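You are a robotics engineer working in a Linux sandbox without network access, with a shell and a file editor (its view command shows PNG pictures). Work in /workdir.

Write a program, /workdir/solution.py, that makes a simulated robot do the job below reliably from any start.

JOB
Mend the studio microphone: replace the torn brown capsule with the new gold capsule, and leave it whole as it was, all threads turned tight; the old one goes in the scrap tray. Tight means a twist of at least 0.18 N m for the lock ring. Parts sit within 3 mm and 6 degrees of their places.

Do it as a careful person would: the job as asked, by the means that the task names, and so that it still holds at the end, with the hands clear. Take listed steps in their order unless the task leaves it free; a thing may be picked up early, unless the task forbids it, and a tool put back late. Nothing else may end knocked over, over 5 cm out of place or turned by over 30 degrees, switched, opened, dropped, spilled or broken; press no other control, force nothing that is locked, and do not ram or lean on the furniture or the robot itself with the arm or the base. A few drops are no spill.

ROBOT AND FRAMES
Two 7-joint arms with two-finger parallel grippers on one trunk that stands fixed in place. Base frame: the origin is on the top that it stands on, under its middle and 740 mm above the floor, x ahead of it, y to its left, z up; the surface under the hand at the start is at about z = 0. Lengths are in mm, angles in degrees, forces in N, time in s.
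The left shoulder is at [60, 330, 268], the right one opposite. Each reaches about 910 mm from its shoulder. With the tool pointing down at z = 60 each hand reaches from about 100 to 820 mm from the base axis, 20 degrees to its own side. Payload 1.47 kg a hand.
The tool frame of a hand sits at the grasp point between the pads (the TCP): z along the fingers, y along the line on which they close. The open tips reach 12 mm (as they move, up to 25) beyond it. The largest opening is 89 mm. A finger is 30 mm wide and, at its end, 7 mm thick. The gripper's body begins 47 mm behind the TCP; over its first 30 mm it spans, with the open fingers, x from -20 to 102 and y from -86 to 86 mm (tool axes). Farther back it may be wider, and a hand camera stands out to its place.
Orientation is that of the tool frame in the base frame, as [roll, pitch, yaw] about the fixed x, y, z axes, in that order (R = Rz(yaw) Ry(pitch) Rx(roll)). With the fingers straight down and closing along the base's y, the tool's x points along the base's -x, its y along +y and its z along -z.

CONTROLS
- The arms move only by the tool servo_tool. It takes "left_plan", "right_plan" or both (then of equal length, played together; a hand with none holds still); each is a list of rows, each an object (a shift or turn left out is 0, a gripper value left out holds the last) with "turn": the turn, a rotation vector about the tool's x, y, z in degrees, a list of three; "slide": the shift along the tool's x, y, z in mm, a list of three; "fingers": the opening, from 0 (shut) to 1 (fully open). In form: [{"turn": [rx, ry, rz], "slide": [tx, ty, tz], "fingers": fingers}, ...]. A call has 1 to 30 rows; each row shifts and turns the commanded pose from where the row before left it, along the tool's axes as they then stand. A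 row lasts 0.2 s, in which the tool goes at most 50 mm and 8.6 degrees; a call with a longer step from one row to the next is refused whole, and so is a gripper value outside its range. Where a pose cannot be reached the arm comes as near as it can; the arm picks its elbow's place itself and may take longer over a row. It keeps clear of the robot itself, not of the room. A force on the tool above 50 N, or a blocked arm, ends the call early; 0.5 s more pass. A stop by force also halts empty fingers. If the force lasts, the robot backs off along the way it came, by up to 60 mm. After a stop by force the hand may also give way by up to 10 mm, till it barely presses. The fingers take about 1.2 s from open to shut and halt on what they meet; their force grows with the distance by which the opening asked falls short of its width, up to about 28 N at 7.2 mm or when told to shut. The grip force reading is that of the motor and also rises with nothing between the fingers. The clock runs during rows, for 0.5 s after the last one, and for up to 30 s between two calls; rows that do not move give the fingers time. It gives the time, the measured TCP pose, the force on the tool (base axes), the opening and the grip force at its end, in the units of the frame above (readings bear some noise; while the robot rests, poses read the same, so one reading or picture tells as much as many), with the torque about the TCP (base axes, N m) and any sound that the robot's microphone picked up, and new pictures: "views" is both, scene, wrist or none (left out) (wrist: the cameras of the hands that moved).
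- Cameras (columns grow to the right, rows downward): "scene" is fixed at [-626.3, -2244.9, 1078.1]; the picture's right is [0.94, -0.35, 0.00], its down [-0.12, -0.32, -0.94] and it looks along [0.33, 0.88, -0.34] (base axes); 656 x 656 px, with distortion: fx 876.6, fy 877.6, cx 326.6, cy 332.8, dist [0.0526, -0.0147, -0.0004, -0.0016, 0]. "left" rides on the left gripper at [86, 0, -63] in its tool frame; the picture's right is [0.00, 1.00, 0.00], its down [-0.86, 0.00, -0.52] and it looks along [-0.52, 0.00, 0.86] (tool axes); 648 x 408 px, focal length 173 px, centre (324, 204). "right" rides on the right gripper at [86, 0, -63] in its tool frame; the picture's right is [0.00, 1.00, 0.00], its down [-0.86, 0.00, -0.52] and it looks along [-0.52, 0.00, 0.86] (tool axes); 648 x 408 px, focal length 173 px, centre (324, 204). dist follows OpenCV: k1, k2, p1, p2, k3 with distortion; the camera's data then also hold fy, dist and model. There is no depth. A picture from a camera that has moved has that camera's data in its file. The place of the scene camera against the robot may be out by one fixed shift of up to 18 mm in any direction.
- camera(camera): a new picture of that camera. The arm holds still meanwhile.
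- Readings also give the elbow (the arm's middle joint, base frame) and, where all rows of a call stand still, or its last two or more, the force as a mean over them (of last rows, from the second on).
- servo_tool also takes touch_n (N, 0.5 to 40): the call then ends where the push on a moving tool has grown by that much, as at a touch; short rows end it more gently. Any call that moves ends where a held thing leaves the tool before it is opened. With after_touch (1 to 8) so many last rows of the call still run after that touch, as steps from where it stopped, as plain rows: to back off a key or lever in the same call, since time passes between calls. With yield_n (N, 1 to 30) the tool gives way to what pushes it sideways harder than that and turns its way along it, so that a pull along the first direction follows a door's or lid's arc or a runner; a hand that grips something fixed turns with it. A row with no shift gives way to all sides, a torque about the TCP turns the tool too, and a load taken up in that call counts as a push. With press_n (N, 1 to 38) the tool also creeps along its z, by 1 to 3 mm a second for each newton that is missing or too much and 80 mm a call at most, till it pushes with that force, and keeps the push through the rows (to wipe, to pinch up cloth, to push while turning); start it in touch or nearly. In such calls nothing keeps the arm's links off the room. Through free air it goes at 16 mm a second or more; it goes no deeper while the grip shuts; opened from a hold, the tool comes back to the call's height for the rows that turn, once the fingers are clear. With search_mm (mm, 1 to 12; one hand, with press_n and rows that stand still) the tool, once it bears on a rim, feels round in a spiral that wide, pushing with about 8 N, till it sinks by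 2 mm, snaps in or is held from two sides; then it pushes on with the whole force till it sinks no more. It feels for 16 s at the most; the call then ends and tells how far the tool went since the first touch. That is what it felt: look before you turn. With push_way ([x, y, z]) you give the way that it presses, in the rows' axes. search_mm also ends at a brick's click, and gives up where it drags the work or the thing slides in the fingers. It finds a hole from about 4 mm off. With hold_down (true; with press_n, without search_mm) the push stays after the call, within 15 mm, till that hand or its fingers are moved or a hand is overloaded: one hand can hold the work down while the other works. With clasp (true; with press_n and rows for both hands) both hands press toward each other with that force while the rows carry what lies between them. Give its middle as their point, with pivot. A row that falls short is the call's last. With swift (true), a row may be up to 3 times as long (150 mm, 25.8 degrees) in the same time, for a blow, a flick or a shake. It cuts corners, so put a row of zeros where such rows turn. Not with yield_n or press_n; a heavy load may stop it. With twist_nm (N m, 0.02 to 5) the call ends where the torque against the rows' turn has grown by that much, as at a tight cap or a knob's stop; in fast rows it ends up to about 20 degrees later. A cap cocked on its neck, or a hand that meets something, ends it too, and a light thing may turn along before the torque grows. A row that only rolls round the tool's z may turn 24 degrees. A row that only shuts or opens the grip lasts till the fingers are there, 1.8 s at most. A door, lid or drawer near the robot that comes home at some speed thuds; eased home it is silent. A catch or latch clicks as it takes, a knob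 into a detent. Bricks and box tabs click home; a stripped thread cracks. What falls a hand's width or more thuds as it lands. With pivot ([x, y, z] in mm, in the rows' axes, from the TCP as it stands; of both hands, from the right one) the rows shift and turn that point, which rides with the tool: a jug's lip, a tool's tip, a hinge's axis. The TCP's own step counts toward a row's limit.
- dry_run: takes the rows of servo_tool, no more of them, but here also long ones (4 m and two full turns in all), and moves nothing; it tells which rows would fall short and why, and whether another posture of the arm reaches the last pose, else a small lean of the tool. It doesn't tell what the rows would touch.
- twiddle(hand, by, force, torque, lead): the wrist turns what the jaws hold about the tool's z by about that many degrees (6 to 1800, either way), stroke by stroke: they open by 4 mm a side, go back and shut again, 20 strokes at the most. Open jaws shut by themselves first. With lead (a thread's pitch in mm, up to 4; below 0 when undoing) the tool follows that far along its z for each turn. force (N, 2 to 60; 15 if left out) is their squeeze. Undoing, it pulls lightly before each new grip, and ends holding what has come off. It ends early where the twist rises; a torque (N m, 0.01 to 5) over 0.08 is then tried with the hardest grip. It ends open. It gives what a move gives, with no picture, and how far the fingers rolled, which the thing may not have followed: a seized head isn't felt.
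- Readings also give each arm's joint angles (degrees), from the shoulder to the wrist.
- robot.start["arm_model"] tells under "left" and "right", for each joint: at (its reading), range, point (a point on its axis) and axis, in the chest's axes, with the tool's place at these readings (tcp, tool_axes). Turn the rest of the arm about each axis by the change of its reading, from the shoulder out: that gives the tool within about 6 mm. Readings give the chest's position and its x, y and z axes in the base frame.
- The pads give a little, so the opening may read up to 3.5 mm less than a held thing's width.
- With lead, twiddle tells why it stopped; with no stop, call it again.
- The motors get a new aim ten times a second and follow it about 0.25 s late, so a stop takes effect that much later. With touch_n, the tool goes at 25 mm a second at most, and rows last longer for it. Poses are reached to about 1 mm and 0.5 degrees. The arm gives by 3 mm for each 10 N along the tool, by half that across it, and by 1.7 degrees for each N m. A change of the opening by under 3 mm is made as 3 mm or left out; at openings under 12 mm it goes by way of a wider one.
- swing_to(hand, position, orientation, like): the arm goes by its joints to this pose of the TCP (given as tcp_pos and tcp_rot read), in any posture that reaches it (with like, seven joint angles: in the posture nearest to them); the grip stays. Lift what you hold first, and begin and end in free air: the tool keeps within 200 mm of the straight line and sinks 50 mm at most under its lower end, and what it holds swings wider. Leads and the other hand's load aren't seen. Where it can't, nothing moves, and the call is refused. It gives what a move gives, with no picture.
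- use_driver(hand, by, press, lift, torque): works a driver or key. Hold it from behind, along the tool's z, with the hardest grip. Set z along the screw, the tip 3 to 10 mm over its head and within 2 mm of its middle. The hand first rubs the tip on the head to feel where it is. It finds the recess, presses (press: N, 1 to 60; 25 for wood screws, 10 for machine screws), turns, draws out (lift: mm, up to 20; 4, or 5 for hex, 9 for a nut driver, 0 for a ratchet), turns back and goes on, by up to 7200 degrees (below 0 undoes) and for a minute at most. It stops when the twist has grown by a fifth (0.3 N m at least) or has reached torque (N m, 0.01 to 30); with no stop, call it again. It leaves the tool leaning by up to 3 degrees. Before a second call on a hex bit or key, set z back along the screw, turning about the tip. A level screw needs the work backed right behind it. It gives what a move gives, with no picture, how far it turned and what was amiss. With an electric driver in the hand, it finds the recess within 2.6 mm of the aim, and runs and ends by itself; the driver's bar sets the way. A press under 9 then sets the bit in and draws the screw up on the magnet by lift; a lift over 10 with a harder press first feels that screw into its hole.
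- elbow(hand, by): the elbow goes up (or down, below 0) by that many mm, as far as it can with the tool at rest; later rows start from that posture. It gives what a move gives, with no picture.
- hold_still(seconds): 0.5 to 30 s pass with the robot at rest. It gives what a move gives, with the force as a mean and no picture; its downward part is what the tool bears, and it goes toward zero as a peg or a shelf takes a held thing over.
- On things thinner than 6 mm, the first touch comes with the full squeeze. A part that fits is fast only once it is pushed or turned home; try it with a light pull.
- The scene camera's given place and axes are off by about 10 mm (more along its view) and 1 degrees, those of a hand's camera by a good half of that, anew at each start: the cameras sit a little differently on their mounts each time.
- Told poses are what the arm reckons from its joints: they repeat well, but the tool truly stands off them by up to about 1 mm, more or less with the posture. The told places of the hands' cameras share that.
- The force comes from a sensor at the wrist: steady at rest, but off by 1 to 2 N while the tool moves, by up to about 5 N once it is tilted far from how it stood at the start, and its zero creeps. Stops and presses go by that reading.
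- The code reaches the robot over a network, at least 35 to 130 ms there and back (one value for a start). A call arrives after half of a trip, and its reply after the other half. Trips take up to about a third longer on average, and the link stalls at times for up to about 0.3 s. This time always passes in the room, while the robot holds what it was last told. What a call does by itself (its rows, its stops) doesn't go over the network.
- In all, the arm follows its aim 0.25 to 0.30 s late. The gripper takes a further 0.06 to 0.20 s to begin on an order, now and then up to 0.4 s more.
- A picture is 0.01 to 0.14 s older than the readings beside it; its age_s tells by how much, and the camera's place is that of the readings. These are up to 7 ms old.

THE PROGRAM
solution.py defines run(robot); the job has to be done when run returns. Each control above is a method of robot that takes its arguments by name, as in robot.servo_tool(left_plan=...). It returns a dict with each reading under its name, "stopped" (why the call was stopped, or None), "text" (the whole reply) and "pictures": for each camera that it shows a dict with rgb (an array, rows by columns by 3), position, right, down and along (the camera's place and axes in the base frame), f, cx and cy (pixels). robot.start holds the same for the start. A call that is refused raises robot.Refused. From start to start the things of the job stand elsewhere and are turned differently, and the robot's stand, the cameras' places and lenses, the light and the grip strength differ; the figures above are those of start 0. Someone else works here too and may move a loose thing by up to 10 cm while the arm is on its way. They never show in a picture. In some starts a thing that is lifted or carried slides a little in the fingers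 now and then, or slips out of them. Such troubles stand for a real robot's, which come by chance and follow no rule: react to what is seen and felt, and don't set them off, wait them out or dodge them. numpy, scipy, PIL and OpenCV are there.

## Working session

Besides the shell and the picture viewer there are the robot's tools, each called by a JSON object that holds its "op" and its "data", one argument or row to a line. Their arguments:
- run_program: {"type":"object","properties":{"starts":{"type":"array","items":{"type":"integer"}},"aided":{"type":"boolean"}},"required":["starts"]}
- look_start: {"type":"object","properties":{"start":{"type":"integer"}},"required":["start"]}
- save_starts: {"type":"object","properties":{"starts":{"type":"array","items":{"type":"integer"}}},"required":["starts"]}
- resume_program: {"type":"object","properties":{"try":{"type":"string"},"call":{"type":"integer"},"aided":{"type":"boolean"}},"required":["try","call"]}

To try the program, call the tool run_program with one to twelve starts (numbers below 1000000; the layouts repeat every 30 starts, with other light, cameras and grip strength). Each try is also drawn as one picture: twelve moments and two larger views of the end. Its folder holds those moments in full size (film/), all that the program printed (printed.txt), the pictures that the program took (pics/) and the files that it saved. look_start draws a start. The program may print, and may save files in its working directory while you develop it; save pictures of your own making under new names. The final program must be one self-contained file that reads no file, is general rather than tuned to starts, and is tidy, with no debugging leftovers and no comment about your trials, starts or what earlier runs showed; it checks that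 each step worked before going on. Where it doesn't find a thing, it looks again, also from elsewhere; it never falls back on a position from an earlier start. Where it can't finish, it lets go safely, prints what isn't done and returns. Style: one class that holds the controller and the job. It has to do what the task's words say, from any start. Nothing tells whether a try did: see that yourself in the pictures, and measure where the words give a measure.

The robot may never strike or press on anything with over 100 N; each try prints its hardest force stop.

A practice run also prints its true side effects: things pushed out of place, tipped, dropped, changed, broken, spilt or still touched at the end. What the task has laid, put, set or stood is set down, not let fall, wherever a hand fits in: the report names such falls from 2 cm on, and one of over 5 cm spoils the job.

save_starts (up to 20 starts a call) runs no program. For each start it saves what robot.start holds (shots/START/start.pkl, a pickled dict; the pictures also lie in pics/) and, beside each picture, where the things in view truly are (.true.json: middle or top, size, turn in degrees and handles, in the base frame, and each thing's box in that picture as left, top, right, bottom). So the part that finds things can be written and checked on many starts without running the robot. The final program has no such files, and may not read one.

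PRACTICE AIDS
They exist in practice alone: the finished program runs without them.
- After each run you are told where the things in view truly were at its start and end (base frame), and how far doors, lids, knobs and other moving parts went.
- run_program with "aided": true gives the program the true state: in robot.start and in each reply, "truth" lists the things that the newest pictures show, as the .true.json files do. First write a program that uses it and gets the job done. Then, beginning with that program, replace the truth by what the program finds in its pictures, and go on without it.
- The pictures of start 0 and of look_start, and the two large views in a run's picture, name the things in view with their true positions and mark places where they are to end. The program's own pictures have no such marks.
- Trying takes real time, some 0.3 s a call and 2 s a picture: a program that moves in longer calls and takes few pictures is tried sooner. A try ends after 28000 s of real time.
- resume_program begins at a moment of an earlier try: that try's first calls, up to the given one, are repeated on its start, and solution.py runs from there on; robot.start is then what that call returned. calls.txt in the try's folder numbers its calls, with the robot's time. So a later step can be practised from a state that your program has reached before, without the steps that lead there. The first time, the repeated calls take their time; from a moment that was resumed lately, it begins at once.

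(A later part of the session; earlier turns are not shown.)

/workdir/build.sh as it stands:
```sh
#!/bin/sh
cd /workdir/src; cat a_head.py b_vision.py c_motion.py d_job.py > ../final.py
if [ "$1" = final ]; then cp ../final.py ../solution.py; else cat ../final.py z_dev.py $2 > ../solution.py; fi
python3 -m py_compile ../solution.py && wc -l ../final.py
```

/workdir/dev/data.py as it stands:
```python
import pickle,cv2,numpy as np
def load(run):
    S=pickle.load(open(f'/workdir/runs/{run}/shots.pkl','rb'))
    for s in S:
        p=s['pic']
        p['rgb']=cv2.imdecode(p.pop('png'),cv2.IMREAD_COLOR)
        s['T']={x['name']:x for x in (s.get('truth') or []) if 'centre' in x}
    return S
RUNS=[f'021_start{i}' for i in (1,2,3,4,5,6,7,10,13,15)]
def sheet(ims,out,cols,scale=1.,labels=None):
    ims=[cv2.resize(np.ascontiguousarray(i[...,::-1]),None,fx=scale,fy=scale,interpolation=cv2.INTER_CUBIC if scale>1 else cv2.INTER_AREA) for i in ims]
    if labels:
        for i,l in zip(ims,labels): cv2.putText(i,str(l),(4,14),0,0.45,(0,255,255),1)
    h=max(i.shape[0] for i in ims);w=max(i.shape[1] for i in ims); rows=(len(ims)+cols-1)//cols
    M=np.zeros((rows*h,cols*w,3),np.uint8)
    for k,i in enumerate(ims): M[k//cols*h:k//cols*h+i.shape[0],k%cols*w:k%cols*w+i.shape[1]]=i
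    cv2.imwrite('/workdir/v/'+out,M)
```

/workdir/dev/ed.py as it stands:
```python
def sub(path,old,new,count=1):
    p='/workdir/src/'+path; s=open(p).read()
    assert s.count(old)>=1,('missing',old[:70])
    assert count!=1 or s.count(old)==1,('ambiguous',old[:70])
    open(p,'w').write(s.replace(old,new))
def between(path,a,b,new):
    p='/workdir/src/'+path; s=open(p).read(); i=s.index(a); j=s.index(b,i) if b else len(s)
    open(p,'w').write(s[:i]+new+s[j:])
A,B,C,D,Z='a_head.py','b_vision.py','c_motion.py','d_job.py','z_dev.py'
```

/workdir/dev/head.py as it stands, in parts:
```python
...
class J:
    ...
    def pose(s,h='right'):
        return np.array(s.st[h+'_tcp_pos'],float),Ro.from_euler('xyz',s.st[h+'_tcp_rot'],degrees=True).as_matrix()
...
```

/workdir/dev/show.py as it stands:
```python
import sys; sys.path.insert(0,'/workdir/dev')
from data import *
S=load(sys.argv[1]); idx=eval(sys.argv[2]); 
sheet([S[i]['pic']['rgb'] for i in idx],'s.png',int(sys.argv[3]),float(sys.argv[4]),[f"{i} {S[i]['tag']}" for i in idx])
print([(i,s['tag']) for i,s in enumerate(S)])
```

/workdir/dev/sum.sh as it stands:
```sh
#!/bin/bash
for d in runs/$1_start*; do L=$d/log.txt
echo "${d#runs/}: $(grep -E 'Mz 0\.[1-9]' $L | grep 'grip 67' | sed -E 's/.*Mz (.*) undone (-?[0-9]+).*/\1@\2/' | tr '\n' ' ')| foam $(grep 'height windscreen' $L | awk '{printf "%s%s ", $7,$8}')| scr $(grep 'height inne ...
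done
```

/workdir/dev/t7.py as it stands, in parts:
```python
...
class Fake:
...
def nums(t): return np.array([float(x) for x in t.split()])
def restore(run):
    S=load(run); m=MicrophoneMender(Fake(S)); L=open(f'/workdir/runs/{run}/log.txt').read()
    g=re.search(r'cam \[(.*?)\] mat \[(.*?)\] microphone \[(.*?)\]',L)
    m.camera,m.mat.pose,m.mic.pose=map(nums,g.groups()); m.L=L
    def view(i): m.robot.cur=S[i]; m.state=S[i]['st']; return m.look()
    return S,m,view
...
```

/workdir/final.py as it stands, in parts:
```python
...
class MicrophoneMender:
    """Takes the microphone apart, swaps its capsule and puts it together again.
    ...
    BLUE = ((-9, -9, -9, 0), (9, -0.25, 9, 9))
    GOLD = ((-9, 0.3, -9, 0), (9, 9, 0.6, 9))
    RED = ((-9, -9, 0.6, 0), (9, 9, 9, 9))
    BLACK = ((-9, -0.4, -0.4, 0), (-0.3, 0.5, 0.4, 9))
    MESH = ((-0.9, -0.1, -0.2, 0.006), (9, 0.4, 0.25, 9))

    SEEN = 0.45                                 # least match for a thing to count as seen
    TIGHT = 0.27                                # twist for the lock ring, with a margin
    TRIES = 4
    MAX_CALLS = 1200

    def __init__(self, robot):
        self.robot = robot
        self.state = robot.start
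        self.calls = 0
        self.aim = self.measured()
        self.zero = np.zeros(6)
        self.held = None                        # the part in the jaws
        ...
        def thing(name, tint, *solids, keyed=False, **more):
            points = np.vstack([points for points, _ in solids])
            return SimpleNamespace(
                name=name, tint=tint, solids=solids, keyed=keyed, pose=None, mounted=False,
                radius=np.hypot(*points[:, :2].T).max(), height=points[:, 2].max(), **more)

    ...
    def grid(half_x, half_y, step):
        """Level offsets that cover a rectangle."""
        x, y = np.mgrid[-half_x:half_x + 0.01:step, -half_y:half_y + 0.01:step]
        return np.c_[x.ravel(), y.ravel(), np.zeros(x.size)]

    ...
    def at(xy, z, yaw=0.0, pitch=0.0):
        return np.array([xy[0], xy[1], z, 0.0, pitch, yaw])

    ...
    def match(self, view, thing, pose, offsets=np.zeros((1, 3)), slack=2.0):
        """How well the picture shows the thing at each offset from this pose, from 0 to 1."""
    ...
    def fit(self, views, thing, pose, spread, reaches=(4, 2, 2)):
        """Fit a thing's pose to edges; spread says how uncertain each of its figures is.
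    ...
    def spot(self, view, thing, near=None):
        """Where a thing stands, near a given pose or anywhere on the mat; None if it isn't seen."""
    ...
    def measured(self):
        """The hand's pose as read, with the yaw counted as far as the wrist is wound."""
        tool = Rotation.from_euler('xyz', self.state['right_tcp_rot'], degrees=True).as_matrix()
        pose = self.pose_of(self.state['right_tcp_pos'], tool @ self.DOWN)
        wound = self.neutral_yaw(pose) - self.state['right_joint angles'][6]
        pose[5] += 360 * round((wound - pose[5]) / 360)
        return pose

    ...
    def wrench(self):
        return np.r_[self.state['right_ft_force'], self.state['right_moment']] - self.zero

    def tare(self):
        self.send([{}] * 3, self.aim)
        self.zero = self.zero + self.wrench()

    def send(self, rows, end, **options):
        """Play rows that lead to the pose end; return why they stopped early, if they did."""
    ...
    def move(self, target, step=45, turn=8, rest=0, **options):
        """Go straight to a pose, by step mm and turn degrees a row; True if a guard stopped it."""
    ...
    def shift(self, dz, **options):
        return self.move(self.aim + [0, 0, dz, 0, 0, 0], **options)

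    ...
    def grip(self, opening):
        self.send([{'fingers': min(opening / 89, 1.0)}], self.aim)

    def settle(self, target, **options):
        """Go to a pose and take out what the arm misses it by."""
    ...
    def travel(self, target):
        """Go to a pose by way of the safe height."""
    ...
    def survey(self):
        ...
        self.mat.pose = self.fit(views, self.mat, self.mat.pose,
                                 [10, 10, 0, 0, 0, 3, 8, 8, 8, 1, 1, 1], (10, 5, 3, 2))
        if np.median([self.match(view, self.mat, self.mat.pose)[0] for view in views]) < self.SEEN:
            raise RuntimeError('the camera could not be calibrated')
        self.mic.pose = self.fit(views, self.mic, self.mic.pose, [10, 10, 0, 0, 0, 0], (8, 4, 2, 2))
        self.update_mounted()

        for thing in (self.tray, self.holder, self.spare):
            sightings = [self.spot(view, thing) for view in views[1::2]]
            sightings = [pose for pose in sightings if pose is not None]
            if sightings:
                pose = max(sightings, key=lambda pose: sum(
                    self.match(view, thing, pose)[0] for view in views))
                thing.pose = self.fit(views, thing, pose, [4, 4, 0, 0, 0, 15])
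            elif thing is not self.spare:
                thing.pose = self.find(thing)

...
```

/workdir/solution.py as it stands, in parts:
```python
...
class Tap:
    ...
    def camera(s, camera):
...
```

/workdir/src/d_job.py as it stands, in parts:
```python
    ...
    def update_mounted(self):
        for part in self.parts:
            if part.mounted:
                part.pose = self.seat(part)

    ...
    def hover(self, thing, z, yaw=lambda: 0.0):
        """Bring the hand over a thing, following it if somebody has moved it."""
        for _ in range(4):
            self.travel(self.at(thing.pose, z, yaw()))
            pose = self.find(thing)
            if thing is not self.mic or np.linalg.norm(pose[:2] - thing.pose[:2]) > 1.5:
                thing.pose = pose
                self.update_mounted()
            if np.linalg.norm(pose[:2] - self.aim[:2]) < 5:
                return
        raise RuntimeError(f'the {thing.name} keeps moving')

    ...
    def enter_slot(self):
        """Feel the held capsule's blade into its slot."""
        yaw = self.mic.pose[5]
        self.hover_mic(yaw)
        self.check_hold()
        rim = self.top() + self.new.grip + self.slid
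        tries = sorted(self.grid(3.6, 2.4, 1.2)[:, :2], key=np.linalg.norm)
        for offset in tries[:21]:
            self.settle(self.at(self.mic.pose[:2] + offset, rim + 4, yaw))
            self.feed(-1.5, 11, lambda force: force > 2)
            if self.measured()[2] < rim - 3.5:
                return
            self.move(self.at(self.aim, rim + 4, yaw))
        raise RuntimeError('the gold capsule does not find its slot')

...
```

```bash
cd /workdir/dev && python3 - <<'EOF'
from ed import *
sub(D, '''        for _ in range(4):
            self.travel(self.at(thing.pose, z, yaw()))
''', '''        for _ in range(6):
            self.travel(self.at(thing.pose, z, yaw()))
''')
sub(D, "            if np.linalg.norm(pose[:2] - self.aim[:2]) < 5:\n", "            if np.linalg.norm(pose[:2] - self.aim[:2]) < 2.5:\n")
sub(D, '''        tries = sorted(self.grid(3.6, 2.4, 1.2)[:, :2], key=np.linalg.norm)
        for offset in tries[:21]:
''', '''        for offset in sorted(self.grid(2.4, 3.6, 1.2)[:, :2], key=np.linalg.norm):
''')
sub(A, "MAX_CALLS = 1200", "MAX_CALLS = 2000")
EOF
cd ..; ./build.sh
```

```text
1023 ../final.py
```

{"op": "run_program", "data": {
  "starts": [101,1102,2203,3304,4405,5506,6607,7708,8809,9910,11015,12135]
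}}

```text
start 101: the program ran to its end; ended at 646 s after 446 calls; force stops 0; side effects: none; picture: runs/032_start101/film.png
truly, at the start (base frame, mm): windscreen middle [305.0, 80.0, 199.0], turned -90.0 degrees; new gold capsule middle [325.0, 210.0, 44.0], turned -90.0 degrees; lock ring middle [305.0, 80.0, 151.0], turned -90.0 degrees; mic scrap top [380.0, -110.0, 16.0], turned -90.0 degrees; studio microphone middle [305.0, 80.0, 90.0], turned -90.0 degrees; scrap tray middle [380.0, -110.0, 23.0], turned -90.0 degrees; microphone board middle [305.0, 80.0, 16.0], turned -90.0 degrees; microphone leaflet middle [561.0, 284.0, 133.0], turned -90.0 degrees
truly, at the end (base frame, mm): windscreen middle [305.0, 79.0, 199.0], turned -89.0 degrees; new gold capsule middle [305.0, 79.0, 181.0], turned -91.0 degrees; lock ring middle [305.0, 79.0, 151.0], turned 172.0 degrees; torn brown capsule middle [387.0, -112.0, 20.0], turned -88.0 degrees; mic scrap top [380.0, -110.0, 16.0], turned -90.0 degrees; studio microphone middle [305.0, 79.0, 90.0], turned -91.0 degrees; microphone board middle [305.0, 80.0, 16.0], turned -90.0 degrees; scrap tray middle [380.0, -110.0, 23.0], turned -90.0 degrees; microphone leaflet middle [561.0, 284.0, 133.0], turned -90.0 degrees
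Trying again: the windscreen does not come off by itself
 Trying again: the windscreen does not come off by itself
 Trying again: the jaws missed the windscreen
 The microphone is mended.

start 1102: the program ran to its end; ended at 542 s after 370 calls; force stops 0; side effects: none; picture: runs/032_start1102/film.png
truly, at the start (base frame, mm): windscreen middle [305.0, 80.0, 199.0], turned -90.0 degrees; new gold capsule middle [325.0, 210.0, 44.0], turned -90.0 degrees; lock ring middle [305.0, 80.0, 151.0], turned -90.0 degrees; mic scrap top [380.0, -110.0, 16.0], turned -90.0 degrees; studio microphone middle [305.0, 80.0, 90.0], turned -90.0 degrees; scrap tray middle [380.0, -110.0, 23.0], turned -90.0 degrees; microphone board middle [305.0, 80.0, 16.0], turned -90.0 degrees
truly, at the end (base frame, mm): windscreen middle [306.0, 80.0, 199.0], turned -90.0 degrees; new gold capsule middle [305.0, 80.0, 181.0], turned -91.0 degrees; lock ring middle [305.0, 80.0, 151.0], turned 172.0 degrees; torn brown capsule middle [384.0, -111.0, 20.0], turned -87.0 degrees; mic scrap top [380.0, -110.0, 16.0], turned -90.0 degrees; studio microphone middle [305.0, 80.0, 90.0], turned -90.0 degrees; microphone board middle [305.0, 80.0, 16.0], turned -90.0 degrees; scrap tray middle [380.0, -110.0, 23.0], turned -90.0 degrees; microphone leaflet middle [577.0, 300.0, 133.0], turned -86.0 degrees
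The microphone is mended.

start 2203: the program ran to its end; ended at 584 s after 389 calls; force stops 0; side effects: none; picture: runs/032_start2203/film.png
truly, at the start (base frame, mm): head basket middle [305.0, 180.0, 185.0], turned -90.0 degrees; windscreen middle [305.0, 180.0, 199.0], turned -90.0 degrees; new gold capsule middle [325.0, 310.0, 44.0], turned -90.0 degrees; lock ring middle [305.0, 180.0, 151.0], turned -90.0 degrees; mic scrap top [380.0, -10.0, 16.0], turned -90.0 degrees; studio microphone middle [305.0, 180.0, 90.0], turned -90.0 degrees; scrap tray middle [380.0, -10.0, 23.0], turned -90.0 degrees; microphone leaflet middle [588.0, 308.0, 133.0], turned -91.0 degrees; microphone board middle [305.0, 180.0, 16.0], turned -90.0 degrees
truly, at the end (base frame, mm): head basket middle [305.0, 181.0, 185.0], turned -91.0 degrees; windscreen middle [305.0, 181.0, 199.0], turned -89.0 degrees; new gold capsule middle [305.0, 181.0, 181.0], turned -90.0 degrees; lock ring middle [305.0, 181.0, 151.0], turned 171.0 degrees; torn brown capsule middle [391.0, -5.0, 20.0], turned -84.0 degrees; mic scrap top [380.0, -10.0, 16.0], turned -90.0 degrees; studio microphone middle [305.0, 181.0, 90.0], turned -90.0 degrees; microphone board middle [305.0, 180.0, 16.0], turned -90.0 degrees; scrap tray middle [380.0, -10.0, 23.0], turned -90.0 degrees; microphone leaflet middle [588.0, 308.0, 133.0], turned -91.0 degrees
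The microphone is mended.

start 3304: the program ran to its end; ended at 596 s after 402 calls; force stops 0; side effects: none; picture: runs/032_start3304/film.png
truly, at the start (base frame, mm): head basket middle [305.0, 80.0, 185.0], turned -90.0 degrees; windscreen middle [305.0, 80.0, 199.0], turned -90.0 degrees; new gold capsule middle [325.0, 210.0, 44.0], turned -90.0 degrees; lock ring middle [305.0, 80.0, 151.0], turned -90.0 degrees; mic scrap top [380.0, -110.0, 16.0], turned -90.0 degrees; studio microphone middle [305.0, 80.0, 90.0], turned -90.0 degrees; scrap tray middle [380.0, -110.0, 23.0], turned -90.0 degrees; microphone board middle [305.0, 80.0, 16.0], turned -90.0 degrees
truly, at the end (base frame, mm): head basket middle [305.0, 80.0, 185.0], turned -91.0 degrees; windscreen middle [305.0, 80.0, 199.0], turned -88.0 degrees; new gold capsule middle [305.0, 80.0, 181.0], turned -91.0 degrees; lock ring middle [305.0, 80.0, 151.0], turned 171.0 degrees; torn brown capsule middle [386.0, -111.0, 20.0], turned -86.0 degrees; mic scrap top [380.0, -110.0, 16.0], turned -90.0 degrees; studio microphone middle [305.0, 80.0, 90.0], turned -90.0 degrees; microphone board middle [305.0, 80.0, 16.0], turned -90.0 degrees; scrap tray middle [380.0, -110.0, 23.0], turned -90.0 degrees; microphone leaflet middle [564.0, 263.0, 133.0], turned -90.0 degrees
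The microphone is mended.

start 4405: the program ran to its end; ended at 568 s after 374 calls; force stops 0; side effects: none; picture: runs/032_start4405/film.png
truly, at the start (base frame, mm): windscreen middle [305.0, 30.0, 199.0], turned -90.0 degrees; new gold capsule middle [325.0, 160.0, 44.0], turned -90.0 degrees; lock ring middle [305.0, 30.0, 151.0], turned -90.0 degrees; mic scrap top [380.0, -160.0, 16.0], turned -90.0 degrees; studio microphone middle [305.0, 30.0, 90.0], turned -90.0 degrees; scrap tray middle [380.0, -160.0, 23.0], turned -90.0 degrees; microphone board middle [305.0, 30.0, 16.0], turned -90.0 degrees; microphone leaflet middle [581.0, 244.0, 133.0], turned -87.0 degrees; orange t-shirt middle [306.0, -435.0, 36.0], its own corners (two of the hem, then the upper outer ends) [[310.0, -514.0, 5.0], [302.0, -442.0, 5.0], [404.0, -386.0, 5.0], [229.0, -490.0, 5.0]], the middle of its top edge [329.0, -351.0, 9.0], 20% lying open
truly, at the end (base frame, mm): windscreen middle [305.0, 30.0, 199.0], turned -88.0 degrees; new gold capsule middle [305.0, 30.0, 181.0], turned -89.0 degrees; lock ring middle [305.0, 30.0, 151.0], turned 170.0 degrees; torn brown capsule middle [378.0, -158.0, 20.0], turned -75.0 degrees; mic scrap top [380.0, -160.0, 16.0], turned -90.0 degrees; studio microphone middle [305.0, 30.0, 90.0], turned -90.0 degrees; microphone board middle [305.0, 30.0, 16.0], turned -90.0 degrees; scrap tray middle [380.0, -160.0, 23.0], turned -90.0 degrees; microphone leaflet middle [581.0, 244.0, 133.0], turned -87.0 degrees
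The microphone is mended.

start 5506: the program ran to its end; ended at 555 s after 387 calls; force stops 0; side effects: none; picture: runs/032_start5506/film.png
truly, at the start (base frame, mm): head basket middle [305.0, 80.0, 185.0], turned -90.0 degrees; windscreen middle [305.0, 80.0, 199.0], turned -90.0 degrees; new gold capsule middle [325.0, 210.0, 44.0], turned -90.0 degrees; lock ring middle [305.0, 80.0, 151.0], turned -90.0 degrees; mic scrap top [380.0, -110.0, 16.0], turned -90.0 degrees; studio microphone middle [305.0, 80.0, 90.0], turned -90.0 degrees; microphone leaflet middle [572.0, 254.0, 133.0], turned -87.0 degrees; scrap tray middle [380.0, -110.0, 23.0], turned -90.0 degrees; microphone board middle [305.0, 80.0, 16.0], turned -90.0 degrees
truly, at the end (base frame, mm): head basket middle [305.0, 81.0, 185.0], turned -90.0 degrees; windscreen middle [305.0, 80.0, 199.0], turned -91.0 degrees; new gold capsule middle [305.0, 80.0, 181.0], turned -91.0 degrees; lock ring middle [305.0, 80.0, 151.0], turned 171.0 degrees; torn brown capsule middle [388.0, -112.0, 20.0], turned -87.0 degrees; mic scrap top [380.0, -110.0, 16.0], turned -90.0 degrees; studio microphone middle [305.0, 80.0, 90.0], turned -90.0 degrees; microphone board middle [305.0, 80.0, 16.0], turned -90.0 degrees; scrap tray middle [380.0, -110.0, 23.0], turned -90.0 degrees; microphone leaflet middle [572.0, 254.0, 133.0], turned -87.0 degrees
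The microphone is mended.

start 6607: the program ran to its end; ended at 554 s after 371 calls; force stops 0; side effects: none; picture: runs/032_start6607/film.png
truly, at the start (base frame, mm): windscreen middle [305.0, 80.0, 199.0], turned -90.0 degrees; new gold capsule middle [325.0, 210.0, 44.0], turned -90.0 degrees; lock ring middle [305.0, 80.0, 151.0], turned -90.0 degrees; mic scrap top [380.0, -110.0, 16.0], turned -90.0 degrees; studio microphone middle [305.0, 80.0, 90.0], turned -90.0 degrees; microphone leaflet middle [573.0, 226.0, 133.0], turned -88.0 degrees; microphone board middle [305.0, 80.0, 16.0], turned -90.0 degrees; scrap tray middle [380.0, -110.0, 23.0], turned -90.0 degrees
truly, at the end (base frame, mm): windscreen middle [305.0, 80.0, 199.0], turned -87.0 degrees; new gold capsule middle [305.0, 80.0, 181.0], turned -88.0 degrees; lock ring middle [305.0, 80.0, 151.0], turned 165.0 degrees; torn brown capsule middle [387.0, -109.0, 20.0], turned -85.0 degrees; mic scrap top [380.0, -110.0, 16.0], turned -90.0 degrees; studio microphone middle [305.0, 80.0, 90.0], turned -90.0 degrees; microphone board middle [305.0, 80.0, 16.0], turned -90.0 degrees; scrap tray middle [380.0, -110.0, 23.0], turned -90.0 degrees; microphone leaflet middle [573.0, 226.0, 133.0], turned -88.0 degrees
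The microphone is mended.

start 7708: the program ran to its end; ended at 599 s after 404 calls; force stops 0; side effects: none; picture: runs/032_start7708/film.png
truly, at the start (base frame, mm): head basket middle [305.0, 80.0, 185.0], turned -90.0 degrees; windscreen middle [305.0, 80.0, 199.0], turned -90.0 degrees; new gold capsule middle [325.0, 210.0, 44.0], turned -90.0 degrees; lock ring middle [305.0, 80.0, 151.0], turned -90.0 degrees; mic scrap top [380.0, -110.0, 16.0], turned -90.0 degrees; microphone leaflet middle [571.0, 227.0, 133.0], turned -90.0 degrees; studio microphone middle [305.0, 80.0, 90.0], turned -90.0 degrees; scrap tray middle [380.0, -110.0, 23.0], turned -90.0 degrees
truly, at the end (base frame, mm): head basket middle [305.0, 81.0, 185.0], turned -94.0 degrees; windscreen middle [305.0, 80.0, 199.0], turned -88.0 degrees; new gold capsule middle [305.0, 81.0, 181.0], turned -89.0 degrees; lock ring middle [305.0, 81.0, 151.0], turned -174.0 degrees; torn brown capsule middle [384.0, -111.0, 20.0], turned -98.0 degrees; mic scrap top [380.0, -110.0, 16.0], turned -90.0 degrees; studio microphone middle [305.0, 81.0, 90.0], turned -91.0 degrees; microphone board middle [305.0, 80.0, 16.0], turned -90.0 degrees; scrap tray middle [380.0, -110.0, 23.0], turned -90.0 degrees; microphone leaflet middle [571.0, 227.0, 133.0], turned -90.0 degrees
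Trying again: the head basket has slipped out
 The microphone is mended.

start 8809: the program ran to its end; ended at 575 s after 399 calls; force stops 0; side effects: none; picture: runs/032_start8809/film.png
truly, at the start (base frame, mm): windscreen middle [305.0, 80.0, 199.0], turned -90.0 degrees; new gold capsule middle [325.0, 210.0, 44.0], turned -90.0 degrees; lock ring middle [305.0, 80.0, 151.0], turned -90.0 degrees; mic scrap top [380.0, -110.0, 16.0], turned -90.0 degrees; microphone leaflet middle [583.0, 288.0, 133.0], turned -88.0 degrees; studio microphone middle [305.0, 80.0, 90.0], turned -90.0 degrees; scrap tray middle [380.0, -110.0, 23.0], turned -90.0 degrees; microphone board middle [305.0, 80.0, 16.0], turned -90.0 degrees
truly, at the end (base frame, mm): windscreen middle [305.0, 80.0, 199.0], turned -91.0 degrees; new gold capsule middle [305.0, 80.0, 181.0], turned -89.0 degrees; lock ring middle [305.0, 80.0, 151.0], turned 173.0 degrees; torn brown capsule middle [387.0, -112.0, 20.0], turned -95.0 degrees; mic scrap top [380.0, -110.0, 16.0], turned -90.0 degrees; studio microphone middle [305.0, 80.0, 90.0], turned -91.0 degrees; microphone board middle [305.0, 80.0, 16.0], turned -90.0 degrees; scrap tray middle [380.0, -110.0, 23.0], turned -90.0 degrees; microphone leaflet middle [583.0, 288.0, 133.0], turned -88.0 degrees
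The microphone is mended.

start 9910: the program ran to its end; ended at 584 s after 382 calls; force stops 0; side effects: none; picture: runs/032_start9910/film.png
truly, at the start (base frame, mm): head basket middle [305.0, 30.0, 185.0], turned -90.0 degrees; windscreen middle [305.0, 30.0, 199.0], turned -90.0 degrees; new gold capsule middle [325.0, 160.0, 44.0], turned -90.0 degrees; lock ring middle [305.0, 30.0, 151.0], turned -90.0 degrees; mic scrap top [380.0, -160.0, 16.0], turned -90.0 degrees; studio microphone middle [305.0, 30.0, 90.0], turned -90.0 degrees; scrap tray middle [380.0, -160.0, 23.0], turned -90.0 degrees; microphone board middle [305.0, 30.0, 16.0], turned -90.0 degrees; microphone leaflet middle [574.0, 201.0, 133.0], turned -87.0 degrees
truly, at the end (base frame, mm): head basket middle [306.0, 30.0, 185.0], turned -98.0 degrees; windscreen middle [305.0, 30.0, 199.0], turned -83.0 degrees; new gold capsule middle [305.0, 30.0, 181.0], turned -89.0 degrees; lock ring middle [305.0, 30.0, 151.0], turned 173.0 degrees; torn brown capsule middle [384.0, -161.0, 20.0], turned -88.0 degrees; mic scrap top [380.0, -160.0, 16.0], turned -90.0 degrees; studio microphone middle [305.0, 30.0, 90.0], turned -91.0 degrees; microphone board middle [305.0, 30.0, 16.0], turned -90.0 degrees; scrap tray middle [380.0, -160.0, 23.0], turned -90.0 degrees; microphone leaflet middle [574.0, 201.0, 133.0], turned -87.0 degrees
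The microphone is mended.

start 11015: the program ran to its end; ended at 301 s after 209 calls; force stops 0; side effects: none; picture: runs/032_start11015/film.png
truly, at the start (base frame, mm): head basket middle [305.0, 180.0, 185.0], turned -90.0 degrees; windscreen middle [305.0, 180.0, 199.0], turned -90.0 degrees; new gold capsule middle [325.0, 310.0, 44.0], turned -90.0 degrees; lock ring middle [305.0, 180.0, 151.0], turned -90.0 degrees; mic scrap top [380.0, -10.0, 16.0], turned -90.0 degrees; microphone leaflet middle [574.0, 371.0, 133.0], turned -89.0 degrees; studio microphone middle [305.0, 180.0, 90.0], turned -90.0 degrees; scrap tray middle [380.0, -10.0, 23.0], turned -90.0 degrees; microphone board middle [305.0, 180.0, 16.0], turned -90.0 degrees
truly, at the end (base frame, mm): inner screen middle [405.0, 121.0, 40.0], turned -90.0 degrees; head basket middle [265.0, -41.0, 45.0], turned -90.0 degrees; windscreen middle [206.0, 101.0, 49.0], turned -90.0 degrees; new gold capsule middle [325.0, 310.0, 44.0], turned -90.0 degrees; lock ring middle [265.0, -41.0, 20.0], turned -180.0 degrees; torn brown capsule middle [379.0, -15.0, 20.0], turned -88.0 degrees; mic scrap top [380.0, -10.0, 16.0], turned -90.0 degrees; studio microphone middle [305.0, 180.0, 90.0], turned -90.0 degrees; microphone board middle [305.0, 180.0, 16.0], turned -90.0 degrees; microphone leaflet middle [574.0, 371.0, 133.0], turned -89.0 degrees; scrap tray middle [380.0, -10.0, 23.0], turned -90.0 degrees
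Trying again: a pose is out of reach
 Trying again: a pose is out of reach
 Trying again: a pose is out of reach
 Stopped: a pose is out of reach. Not done: fit the gold one; put the inner screen back; put the head basket back; put the windscreen back.

start 12135: the program ran to its end; ended at 566 s after 373 calls; force stops 0; side effects: none; picture: runs/032_start12135/film.png
truly, at the start (base frame, mm): windscreen middle [305.0, -20.0, 199.0], turned -90.0 degrees; new gold capsule middle [325.0, 110.0, 44.0], turned -90.0 degrees; lock ring middle [305.0, -20.0, 151.0], turned -90.0 degrees; mic scrap top [380.0, -210.0, 16.0], turned -90.0 degrees; studio microphone middle [305.0, -20.0, 90.0], turned -90.0 degrees; microphone leaflet middle [589.0, 160.0, 133.0], turned -90.0 degrees; scrap tray middle [380.0, -210.0, 23.0], turned -90.0 degrees; microphone board middle [305.0, -20.0, 16.0], turned -90.0 degrees
truly, at the end (base frame, mm): windscreen middle [305.0, -20.0, 199.0], turned -87.0 degrees; new gold capsule middle [305.0, -20.0, 181.0], turned -90.0 degrees; lock ring middle [305.0, -20.0, 151.0], turned 172.0 degrees; torn brown capsule middle [387.0, -209.0, 20.0], turned -82.0 degrees; mic scrap top [380.0, -210.0, 16.0], turned -90.0 degrees; studio microphone middle [305.0, -20.0, 90.0], turned -90.0 degrees; microphone board middle [305.0, -20.0, 16.0], turned -90.0 degrees; scrap tray middle [380.0, -210.0, 23.0], turned -90.0 degrees; microphone leaflet middle [589.0, 160.0, 133.0], turned -90.0 degrees
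The microphone is mended.
```

```bash
cd /workdir && dev/sum.sh 032 | cut -c5-200; echo "== 11015"; awk '/STEP fit_new/{p=1} p' runs/032_start11015/log.txt | cut -c1-150; grep " cam " runs/032_start11015/log.txt | cut -c1-400;  echo "== 7708"; grep -B7 -A12 "Trying" runs/032_start7708/log.txt | cut -c1-170; echo "== 101"; awk '/STEP take_off wind/{p=1} /STEP take_off head/{p=0} p' runs/032_start101/log.txt | grep -v "spot mic" | cut -c1-170
```

```text
start101: 0.29@-10 | foam -1.5q0.79 -1.4q0.82 1.2q0.77 1.1q0.67 -1.3q0.81 -5.6q0.77 1.2q0.78 | scr 0.1q0.59 0.5q0.76 | pull 14.1 push 21.4 cling 1.7 | pecks 1 | minq None lit 0.17 
start11015: | foam -8.9q0.88 | scr -2.7q0.62 | pull 15.7 push  cling 1.3 | pecks 0 | minq q0.76 lit 0.16 
start1102: 0.29@-11 | foam -8.0q0.83 -0.0q0.67 -0.9q0.82 0.1q0.86 | scr -1.6q0.76 -0.3q0.81 | pull 11.2 push 17.7 cling 1.2 | pecks 1 | minq q0.77 lit 0.16 
start12135: 0.29@-9 | foam -5.1q0.75 -1.5q0.77 -3.3q0.93 0.2q0.87 | scr -0.4q0.58 -0.2q0.81 | pull 12.2 push 16.1 cling 1.5 | pecks 1 | minq q0.79 lit 0.16 
start2203: 0.29@-10 | foam -10.6q0.88 -1.0q0.70 -4.6q0.87 -1.5q0.90 | scr 0.2q0.47 -2.3q0.78 | pull 15.5 push 30.8 cling 3.8 | pecks 2 | minq q0.74 lit 0.16 
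start3304: 0.29@-10 | foam -9.2q0.89 -1.1q0.71 -1.5q0.83 0.0q0.86 | scr -0.4q0.69 -0.2q0.79 | pull 12.4 push 20.6 cling 1.1 | pecks 1 | minq q0.80 lit 0.17 
start4405: 0.30@-11 | foam -4.2q0.82 -0.5q0.66 -3.3q0.79 -0.1q0.83 | scr -0.0q0.73 0.0q0.80 | pull 16.1 push 17.9 cling 1.2 | pecks 1 | minq q0.73 lit 0.17 
start5506: 0.28@-9 | foam -4.6q0.85 0.5q0.83 -0.2q0.93 -0.8q0.93 | scr -0.8q0.77 -1.5q0.76 | pull 12.9 push 27.2 cling 1.2 | pecks 1 | minq None lit 0.16 
start6607: 0.28@-8 | foam -1.3q0.77 -0.0q0.73 -2.0q0.90 -0.1q0.86 | scr -0.0q0.76 0.0q0.84 | pull 15.4 push 32.5 cling 1.4 | pecks 1 | minq q0.76 lit 0.17 
start7708: 0.32@-10 | foam -4.2q0.87 -0.6q0.76 -2.8q0.85 -0.9q0.91 | scr -1.1q0.65 -1.1q0.85 | pull 20.2 push 29.5 cling 1.6 | pecks 1 | minq None lit 0.16 
start8809: 0.31@-12 | foam -3.9q0.82 -1.4q0.81 -1.9q0.91 -0.7q0.83 | scr 0.0q0.64 -1.5q0.73 | pull 15.5 push 30.1 cling 1.1 | pecks 1 | minq q0.71 lit 0.17 
start9910: 0.29@-8 | foam -5.2q0.92 -0.2q0.68 -0.3q0.90 -0.6q0.90 | scr -0.9q0.69 -1.4q0.80 | pull 18.4 push 18.3 cling 1.7 | pecks 2 | minq q0.70 lit 0.17 
== 11015
271 c185 s24 STEP fit_new 
274 c187 s24 grip 48 48.0 Mz -0.03 undone 1080 [377.3  -9.5 207.8   0.2]
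Trying again: a pose is out of reach
281 c192 s24 grip 48 48.0 Mz -0.04 undone 1080 [350.9 310.9 183.5  45.9]
Trying again: a pose is out of reach
288 c198 s24 grip 48 48.0 Mz -0.03 undone 1080 [351.9 311.4 182.2  45.9]
Trying again: a pose is out of reach
295 c204 s24 grip 48 48.0 Mz -0.03 undone 1080 [352.4 310.3 184.6  45.9]
Stopped: a pose is out of reach. Not done: fit the gold one; put the inner screen back; put the head basket back; put the windscreen back.
301 c209 s24 END
18 c17 s8 cam [-2.3  0.3  8.  -0.2  0.1  0.2] mat [306.2 180.3  12.    0.    0.   -0.1] microphone [305.1 179.8  12.    0.    0.    0.3] scrap tray [379.   -8.2  12.    0.    0.    0.1] gold capsule in its holder [373.4 356.8  12.    0.    0.   45.8] empty holder [324.6 308.9  12.    0.    0.    1.9]
== 7708
379 c259 s29 spot microphone near [304.7  80.8   0. ] q0.97 
379 c260 s30 height inner screen err -1.1 q0.85  tcp [304.9  80.  246.9]
379 c260 s30 STEP put_on head basket
383 c264 s31 spot head basket near [203.8  20.5   0. ] q0.91 
392 c270 s31 lower 58.0 False [203.6  20.7  57.8]
394 c272 s31 grip 0 41.5 Mz -0.01 undone 1080 [203.6  20.8  58.2  -0. ]
   ! 275 398.6 [] stopped in row 4 (right hand): the held thing left the tool; the commanded pose is now the [203.0, 21.2, 214.6] 15.7
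Trying again: the head basket has slipped out
402 c277 s31 grip 14.0 13.9 Mz 0.00 undone 1080 [203.   21.2 214.5   0.2]
405 c280 s32 spot microphone near [304.9  80.5   0. ] q0.96 
405 c281 s33 height head basket err 0.6 q0.19  tcp [304.2  80.7 246.9]
405 c282 s34 spot head basket wide [207.3  23.4  -0. ] q0.94 
411 c286 s35 spot head basket near [206.2  22.5  -0. ] q0.93 
417 c289 s35 lower 58.0 False [206.4  22.4  57.9]
420 c291 s35 grip 0 41.5 Mz 0.02 undone 1080 [206.2  22.5  58.2   0.2]
426 c296 s36 spot microphone near [304.7  80.3   0. ] q0.98 
439 c302 s36 lower 196.5 True [305.3  80.5 198.4]
443 c306 s37 spot microphone near [304.7  80.5   0. ] q0.97 
453 c314 s37 lower 166.0 True [304.8  80.6 171.8]
458 c317 s37 grip 0 55.7 Mz 0.00 undone 1080 [304.3  80.6 174.7   0.2]
== 101
19 c17 s8 STEP take_off windscreen
45 c23 s9 lower 192.0 False [304.   79.3 193.2]
49 c28 s9 grip 56.3 56.0 Mz 0.00 undone 0 [305.2  79.3 193.6   0. ]
Trying again: the windscreen does not come off by itself
74 c41 s10 lower 192.0 False [304.2  79.3 190.8]
   ! 46 79.4 [] stopped in row 1 (right hand): the held thing left the tool; the commanded pose is now the [305.2, 78.6, 190.7] 58.8
79 c46 s10 grip 56.3 58.8 Mz 0.00 undone 0 [305.2  78.6 190.7  -0.1]
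Trying again: the windscreen does not come off by itself
98 c59 s11 lower 192.0 False [304.6  79.2 190.9]
100 c61 s11 grip 56.3 56.0 Mz 0.01 undone 0 [304.7  79.3 191.2   0. ]
   ! 62 100.6 [] stopped in row 3 (right hand): the held thing left the tool; the commanded pose is now the [304.7, 79.2, 191.0] 65.2
Trying again: the jaws missed the windscreen
107 c68 s13 height windscreen err -1.5 q0.79  tcp [304.8  79.5 258.1]
118 c77 s14 lower 192.0 False [304.6  79.7 191.4]
   ! 79 120.4 [] stopped in row 1 (right hand): the held thing left the tool; the commanded pose is now the [304.7, 79.2, 191.2] 60.8
120 c79 s14 grip 56.3 60.8 Mz 0.00 undone 0 [304.7  79.2 191.2   0. ]
126 c82 s15 height windscreen err -1.4 q0.82  tcp [304.3  79.2 272.7]
126 c82 s15 place [-100.4   79.8]
   ! 87 134.2 [] stopped in row 15 (right hand): the held thing left the tool; the commanded pose is now th [205.0, 159.1, 42.1] 56.8
134 c88 s16 height windscreen err 1.2 q0.77  tcp [205.  159.1  42.1]
138 c91 s16 lower 40.0 False [205.2 159.8  39.8]
140 c94 s17 spot windscreen near [205.9 159.5   0. ] q0.76 
```

```bash
cd /workdir && grep "holder wide" runs/032_start11015/log.txt | cut -c1-110; python3 dev/show.py 032_start11015 "[2,3,5,7,8,23]" 3 0.85 | cut -c1-300
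```

```text
18 c17 s8 spot gold capsule in its holder wide [372.  359.   47.1] q0.66 
18 c17 s8 spot gold capsule in its holder wide [324.9 308.7   0.3] q0.76 
18 c17 s8 spot gold capsule in its holder wide None 
18 c17 s8 spot empty holder wide [324.6 308.7   1.4] q0.86 
18 c17 s8 spot empty holder wide [324.8 308.4 -89.5] q0.85 
18 c17 s8 spot empty holder wide [283.5 117.1  43.9] q0.48 
[(0, 'survey/survey/find_work'), (1, 'survey/survey/find_work'), (2, '<module>/survey/survey'), (3, '<module>/survey/survey'), (4, '<module>/survey/survey'), (5, '<module>/survey/survey'), (6, '<module>/survey/survey'), (7, '<module>/survey/survey'), (8, '<module>/survey/survey'), (9, 'hover_mic/hov
```

View /workdir/v/s.png

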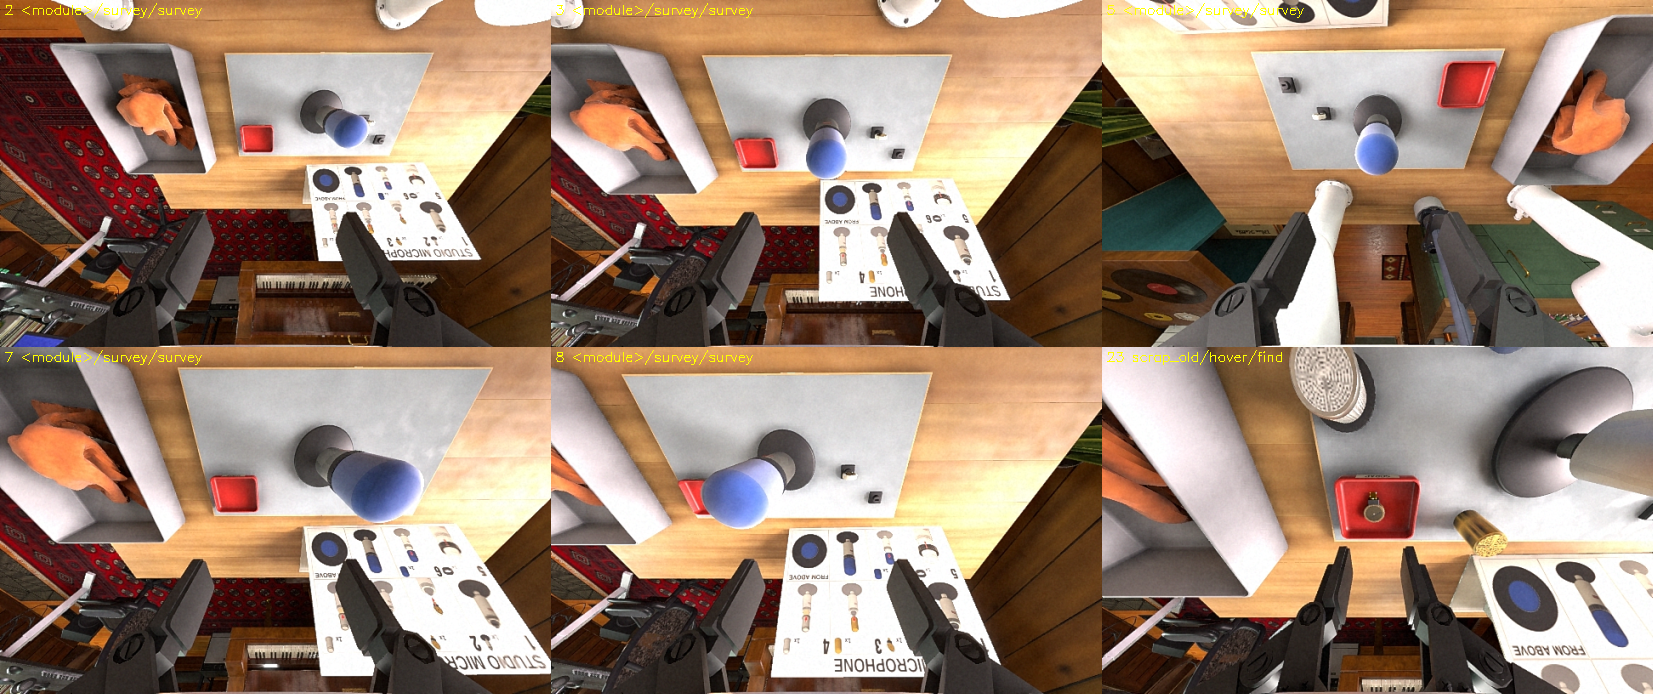

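```bash
cd /workdir && cat > dev/t8.py <<'EOF'
from t7 import *
import copy
rows=[]
for d in sorted(glob.glob('/workdir/runs/029*/log.txt')+glob.glob('/workdir/runs/03[12]*/log.txt')):
    run=d.split('/')[-2]; S,m,view=restore(run); V=[view(i) for i in range(2,9)]
    for p in m.parts: p.mounted=p is not m.new
    m.update_mounted(); M=m.mic.pose[:2]; true=m.at(M+[20,130],12)
    C=[m.at(nums(t)[:2],12,nums(t)[2]) for t in re.findall(r'holder wide \[(.*?)\]',m.L[:m.L.index(' cam ')])]
    sc=lambda th,p:np.array([m.match(v,th,p)[0] for v in V])
    best={True:[],False:[]}
    for p in C:
        q=m.fit(V,m.holder,p,[4,4,0,0,0,15]); s=sc(m.holder,q); ok=np.linalg.norm(q[:2]-true[:2])<4 and abs(q[5])<10
        best[ok].append((s.sum(),np.sort(s)[-3:].mean(),s,q[[0,1,5]]-np.r_[M,0]))
    t=max(best[True],key=lambda x:x[1]) if best[True] else None; f=max(best[False],key=lambda x:x[1])
    print(run[4:], 'true sum %.1f top3 %.2f'%t[:2] if t else 'NO TRUE', '| false sum %.1f top3 %.2f'%(max(x[0] for x in best[False]),f[1]), f[3].round(), (t[2]*10).round().astype(int) if t else '', (f[2]*10).round().astype(int))
EOF
cd dev && python3 t8.py 2>&1 | grep -v -i -e warning -e "print(run"; python3 - <<'EOF'
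import sys; sys.path.insert(0,'/workdir/dev')
from data import *
for r in ('029_start41','029_start46','029_start45','029_start54'):
    T={}
    for s in load(r): T.update(s['T'])
    print({k:v for k,v in T['microphone leaflet'].items() if k in('centre','size','yaw')})
print(T.keys())
EOF
```

```text
start41 true sum 3.9 top3 0.83 | false sum 3.4 top3 0.58 [ 80. 200.  90.] [8 7 9 7 0 0 7] [6 5 5 5 6 2 6]
start42 true sum 3.6 top3 0.89 | false sum 3.5 top3 0.62 [ 80. 199.  -0.] [0 7 9 8 2 0 9] [5 5 9 5 5 1 5]
start44 true sum 3.3 top3 0.80 | false sum 3.6 top3 0.62 [ 81. 200.  90.] [0 7 9 7 2 0 7] [6 5 6 5 6 2 6]
start45 true sum 4.1 top3 0.94 | false sum 3.5 top3 0.62 [ 80. 201.   0.] [ 2  9  9  9  2  0 10] [5 5 8 5 5 1 5]
start46 true sum 4.5 top3 0.93 | false sum 3.2 top3 0.56 [ 80. 200.  90.] [ 7  8  9 10  2  0  9] [6 5 4 5 6 2 5]
start47 true sum 4.8 top3 0.93 | false sum 3.7 top3 0.66 [ 81. 200.  -0.] [10  9  8  9  3  0  9] [5 5 9 5 6 1 6]
start48 true sum 3.6 top3 0.91 | false sum 3.4 top3 0.63 [-40. -50.  45.] [0 7 9 9 1 0 9] [6 5 0 3 5 7 2]
start49 true sum 3.2 top3 0.85 | false sum 3.4 top3 0.62 [ 80. 200.   2.] [0 6 9 8 0 0 9] [5 5 8 5 5 1 5]
start50 true sum 4.2 top3 0.93 | false sum 3.6 top3 0.64 [ 80. 199.  90.] [ 5  8 10 10  1  0  9] [6 5 7 5 6 2 6]
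start51 true sum 4.5 top3 0.90 | false sum 3.5 top3 0.62 [ 80. 200.   0.] [7 9 9 9 2 0 8] [5 5 8 5 5 1 6]
start52 true sum 4.0 top3 0.84 | false sum 3.3 top3 0.58 [ 80. 200. -88.] [7 8 9 8 0 0 8] [6 5 6 6 6 0 5]
start54 true sum 3.0 top3 0.77 | false sum 3.4 top3 0.60 [ 80. 200.  90.] [0 7 9 7 0 0 7] [5 5 7 5 5 2 6]
start48 true sum 3.4 top3 0.87 | false sum 3.5 top3 0.61 [ 79. 200. -90.] [1 7 9 9 0 0 8] [6 5 7 5 6 2 5]
start52 true sum 4.0 top3 0.84 | false sum 3.3 top3 0.58 [ 80. 200.  90.] [7 7 9 8 0 0 8] [6 5 5 6 6 0 5]
start53 true sum 3.8 top3 0.85 | false sum 3.1 top3 0.54 [ 80. 200.   1.] [ 6  7 10  8  0  0  8] [5 5 5 5 5 0 6]
start55 true sum 3.6 top3 0.89 | false sum 3.2 top3 0.59 [ 80. 200.  90.] [0 8 9 9 1 0 8] [6 4 6 5 5 0 5]
start56 true sum 3.4 top3 0.89 | false sum 3.2 top3 0.56 [ 81. 199.  90.] [0 7 9 9 0 0 8] [6 5 5 5 5 1 5]
start57 true sum 3.5 top3 0.85 | false sum 3.5 top3 0.66 [ 80. 200.   1.] [ 0  7 10  8  2  0  8] [6 4 9 5 5 1 5]
start58 true sum 3.8 top3 0.82 | false sum 3.0 top3 0.62 [ 81. 185. -87.] [8 7 9 7 0 0 7] [4 3 6 9 4 0 4]
start59 true sum 4.7 top3 0.95 | false sum 3.7 top3 0.67 [ 81. 199.   1.] [ 9  9 10  9  1  0  9] [5 5 9 5 6 1 6]
start63 true sum 3.3 top3 0.83 | false sum 3.4 top3 0.60 [ 80. 199.  91.] [0 7 9 8 1 0 8] [6 4 6 5 6 2 6]
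start64 true sum 4.0 top3 0.84 | false sum 3.6 top3 0.64 [ 81. 200.  -0.] [6 8 9 7 1 0 9] [5 5 9 5 5 1 5]
start66 true sum 4.7 top3 0.93 | false sum 3.4 top3 0.57 [ 80. 200. -90.] [ 8  8  9 10  3  0  9] [5 5 5 5 6 2 6]
start73 true sum 3.7 top3 0.81 | false sum 3.3 top3 0.57 [ 80. 199.  90.] [6 7 9 7 0 0 8] [5 4 6 5 6 2 5]
start101 true sum 4.5 top3 0.94 | false sum 3.4 top3 0.57 [ 80. 200. -90.] [ 6  8  9 10  2  0  9] [6 5 5 6 6 1 5]
start11015 true sum 3.1 top3 0.77 | false sum 3.2 top3 0.63 [ 68. 177.  49.] [2 6 9 8 0 0 6] [6 7 6 3 5 0 5]
start1102 true sum 3.8 top3 0.92 | false sum 3.6 top3 0.66 [ 81. 199.   0.] [ 0  8 10  9  3  0  9] [5 5 9 5 5 1 6]
start12135 true sum 3.7 top3 0.88 | false sum 3.1 top3 0.57 [ 80. 199.  90.] [0 8 9 9 2 0 8] [5 5 5 4 6 0 6]
start2203 true sum 3.7 top3 0.79 | false sum 3.2 top3 0.63 [-30. -62.  41.] [6 7 9 7 1 0 8] [5 6 0 4 7 7 4]
start3304 true sum 3.7 top3 0.94 | false sum 3.4 top3 0.59 [ 81. 200. -90.] [ 0  8 10  9  0  0  9] [6 5 5 5 6 2 6]
start4405 true sum 3.6 top3 0.90 | false sum 3.6 top3 0.62 [ 80. 200. -90.] [0 9 9 9 0 0 9] [5 5 7 6 6 2 6]
start5506 true sum 4.3 top3 0.88 | false sum 3.5 top3 0.62 [ 81. 200.  -0.] [9 7 9 8 2 0 8] [6 5 8 5 5 1 5]
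start6607 true sum 3.2 top3 0.80 | false sum 3.6 top3 0.63 [ 81. 199.  89.] [0 6 9 7 2 0 8] [7 5 6 5 6 2 5]
start7708 true sum 4.0 top3 0.91 | false sum 3.5 top3 0.63 [ 80. 199.   0.] [3 8 9 9 2 0 9] [5 5 9 5 5 1 5]
start8809 true sum 4.3 top3 0.90 | false sum 3.4 top3 0.58 [ 80. 199.  90.] [8 8 9 9 1 0 9] [6 5 6 5 6 2 5]
start9910 true sum 3.3 top3 0.87 | false sum 3.4 top3 0.60 [ 79. 201.   2.] [0 7 9 9 0 0 8] [5 5 8 5 5 1 5]
{'centre': [561.0, 284.0, 133.0], 'size': [420.0, 193.0, 265.0], 'yaw': -90.0}
{'centre': [572.0, 254.0, 133.0], 'size': [420.0, 193.0, 265.0], 'yaw': -87.0}
{'centre': [589.0, 160.0, 133.0], 'size': [420.0, 193.0, 265.0], 'yaw': -90.0}
{'centre': [560.0, 317.0, 133.0], 'size': [420.0, 193.0, 265.0], 'yaw': -90.0}
dict_keys(['windscreen', 'new gold capsule', 'lock ring', 'studio microphone', 'scrap tray', 'microphone board', 'microphone leaflet', 'orange t-shirt', 'shirt basket', 'head basket', 'inner screen', 'torn brown capsule'])
```

```bash
cd /workdir/dev && python3 - <<'EOF'
from ed import *
sub(D, '''            sightings = [self.spot(view, thing) for view in views[1::2]]
            sightings = [pose for pose in sightings if pose is not None]
            if sightings:
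                pose = max(sightings, key=lambda pose: sum(
                    self.match(view, thing, pose)[0] for view in views))
                thing.pose = self.fit(views, thing, pose, [4, 4, 0, 0, 0, 15])
            elif thing is not self.spare:
''', '''            sightings = [self.spot(view, thing) for view in views[1::2] + views[-1:]]
            poses = [self.fit(views, thing, pose, [4, 4, 0, 0, 0, 15])
                     for pose in sightings if pose is not None]
            if poses:                           # some views are blocked, so the best three decide
                thing.pose = max(poses, key=lambda pose: sum(sorted(
                    self.match(view, thing, pose)[0] for view in views)[-3:]))
            elif thing is not self.spare:
''')
sub(A, "TRIES = 4", "TRIES = 6")
EOF
cd ..; ./build.sh; cat final.py > solution.py && cat >> solution.py <<'EOF'

def run(robot):
    st = dict(robot.start); st['pictures'] = robot.camera(camera='right')['pictures']
    class R: pass
    r = R(); r.start = st; r.servo_tool = robot.servo_tool; r.camera = robot.camera; r.Refused = robot.Refused
    m = MicrophoneMender(r)
    def foot():
        r = robot.camera(camera='right')
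        return [t for t in r['truth'] if t['name'] == 'windscreen'][0]['foot_top_z'][0]
    home = m.measured(); home[3:] = 0; home[2] = 192
    for ask, opt in ((56.3, {}), (56.3, {'yield_n': 1}), (56.8, {}), (57.3, {})):
        out = []
        for dy in (0, 0.6, -0.6, 0, 1.0, -1.0):
            m.settle(home + [0, dy, 0, 0, 0, 0]); m.tare(); m.grip(ask); m.send([{}] * 3, m.aim)
            w, g, fy = m.state['right_gripper_width'], m.state['right_grasp_force'], m.wrench()[1]
            z0 = m.measured()[2]
            try: stop = m.shift(44, step=5, touch_n=9, **opt)
            except Exception as e: stop = str(e)[:60]
            s1 = (m.measured()[2] - z0) - (foot() - 162)
            m.send([{}] * 15, m.aim); s2 = (m.measured()[2] - z0) - (foot() - 162)
            out.append('w%.1f g%.1f y%.1f %s%.0f+%.0f' % (w, g, fy, 'STOP ' + str(stop) if stop else '', s1, s2 - s1))
            m.move(m.at(m.aim, 192 + min(s2, 40)), step=5, touch_n=9); m.grip(78); m.move(home, step=5, touch_n=9)
        print(ask, opt, *out, sep=' | ')
    m.shift(90)
EOF
```

```text
1023 ../final.py
```

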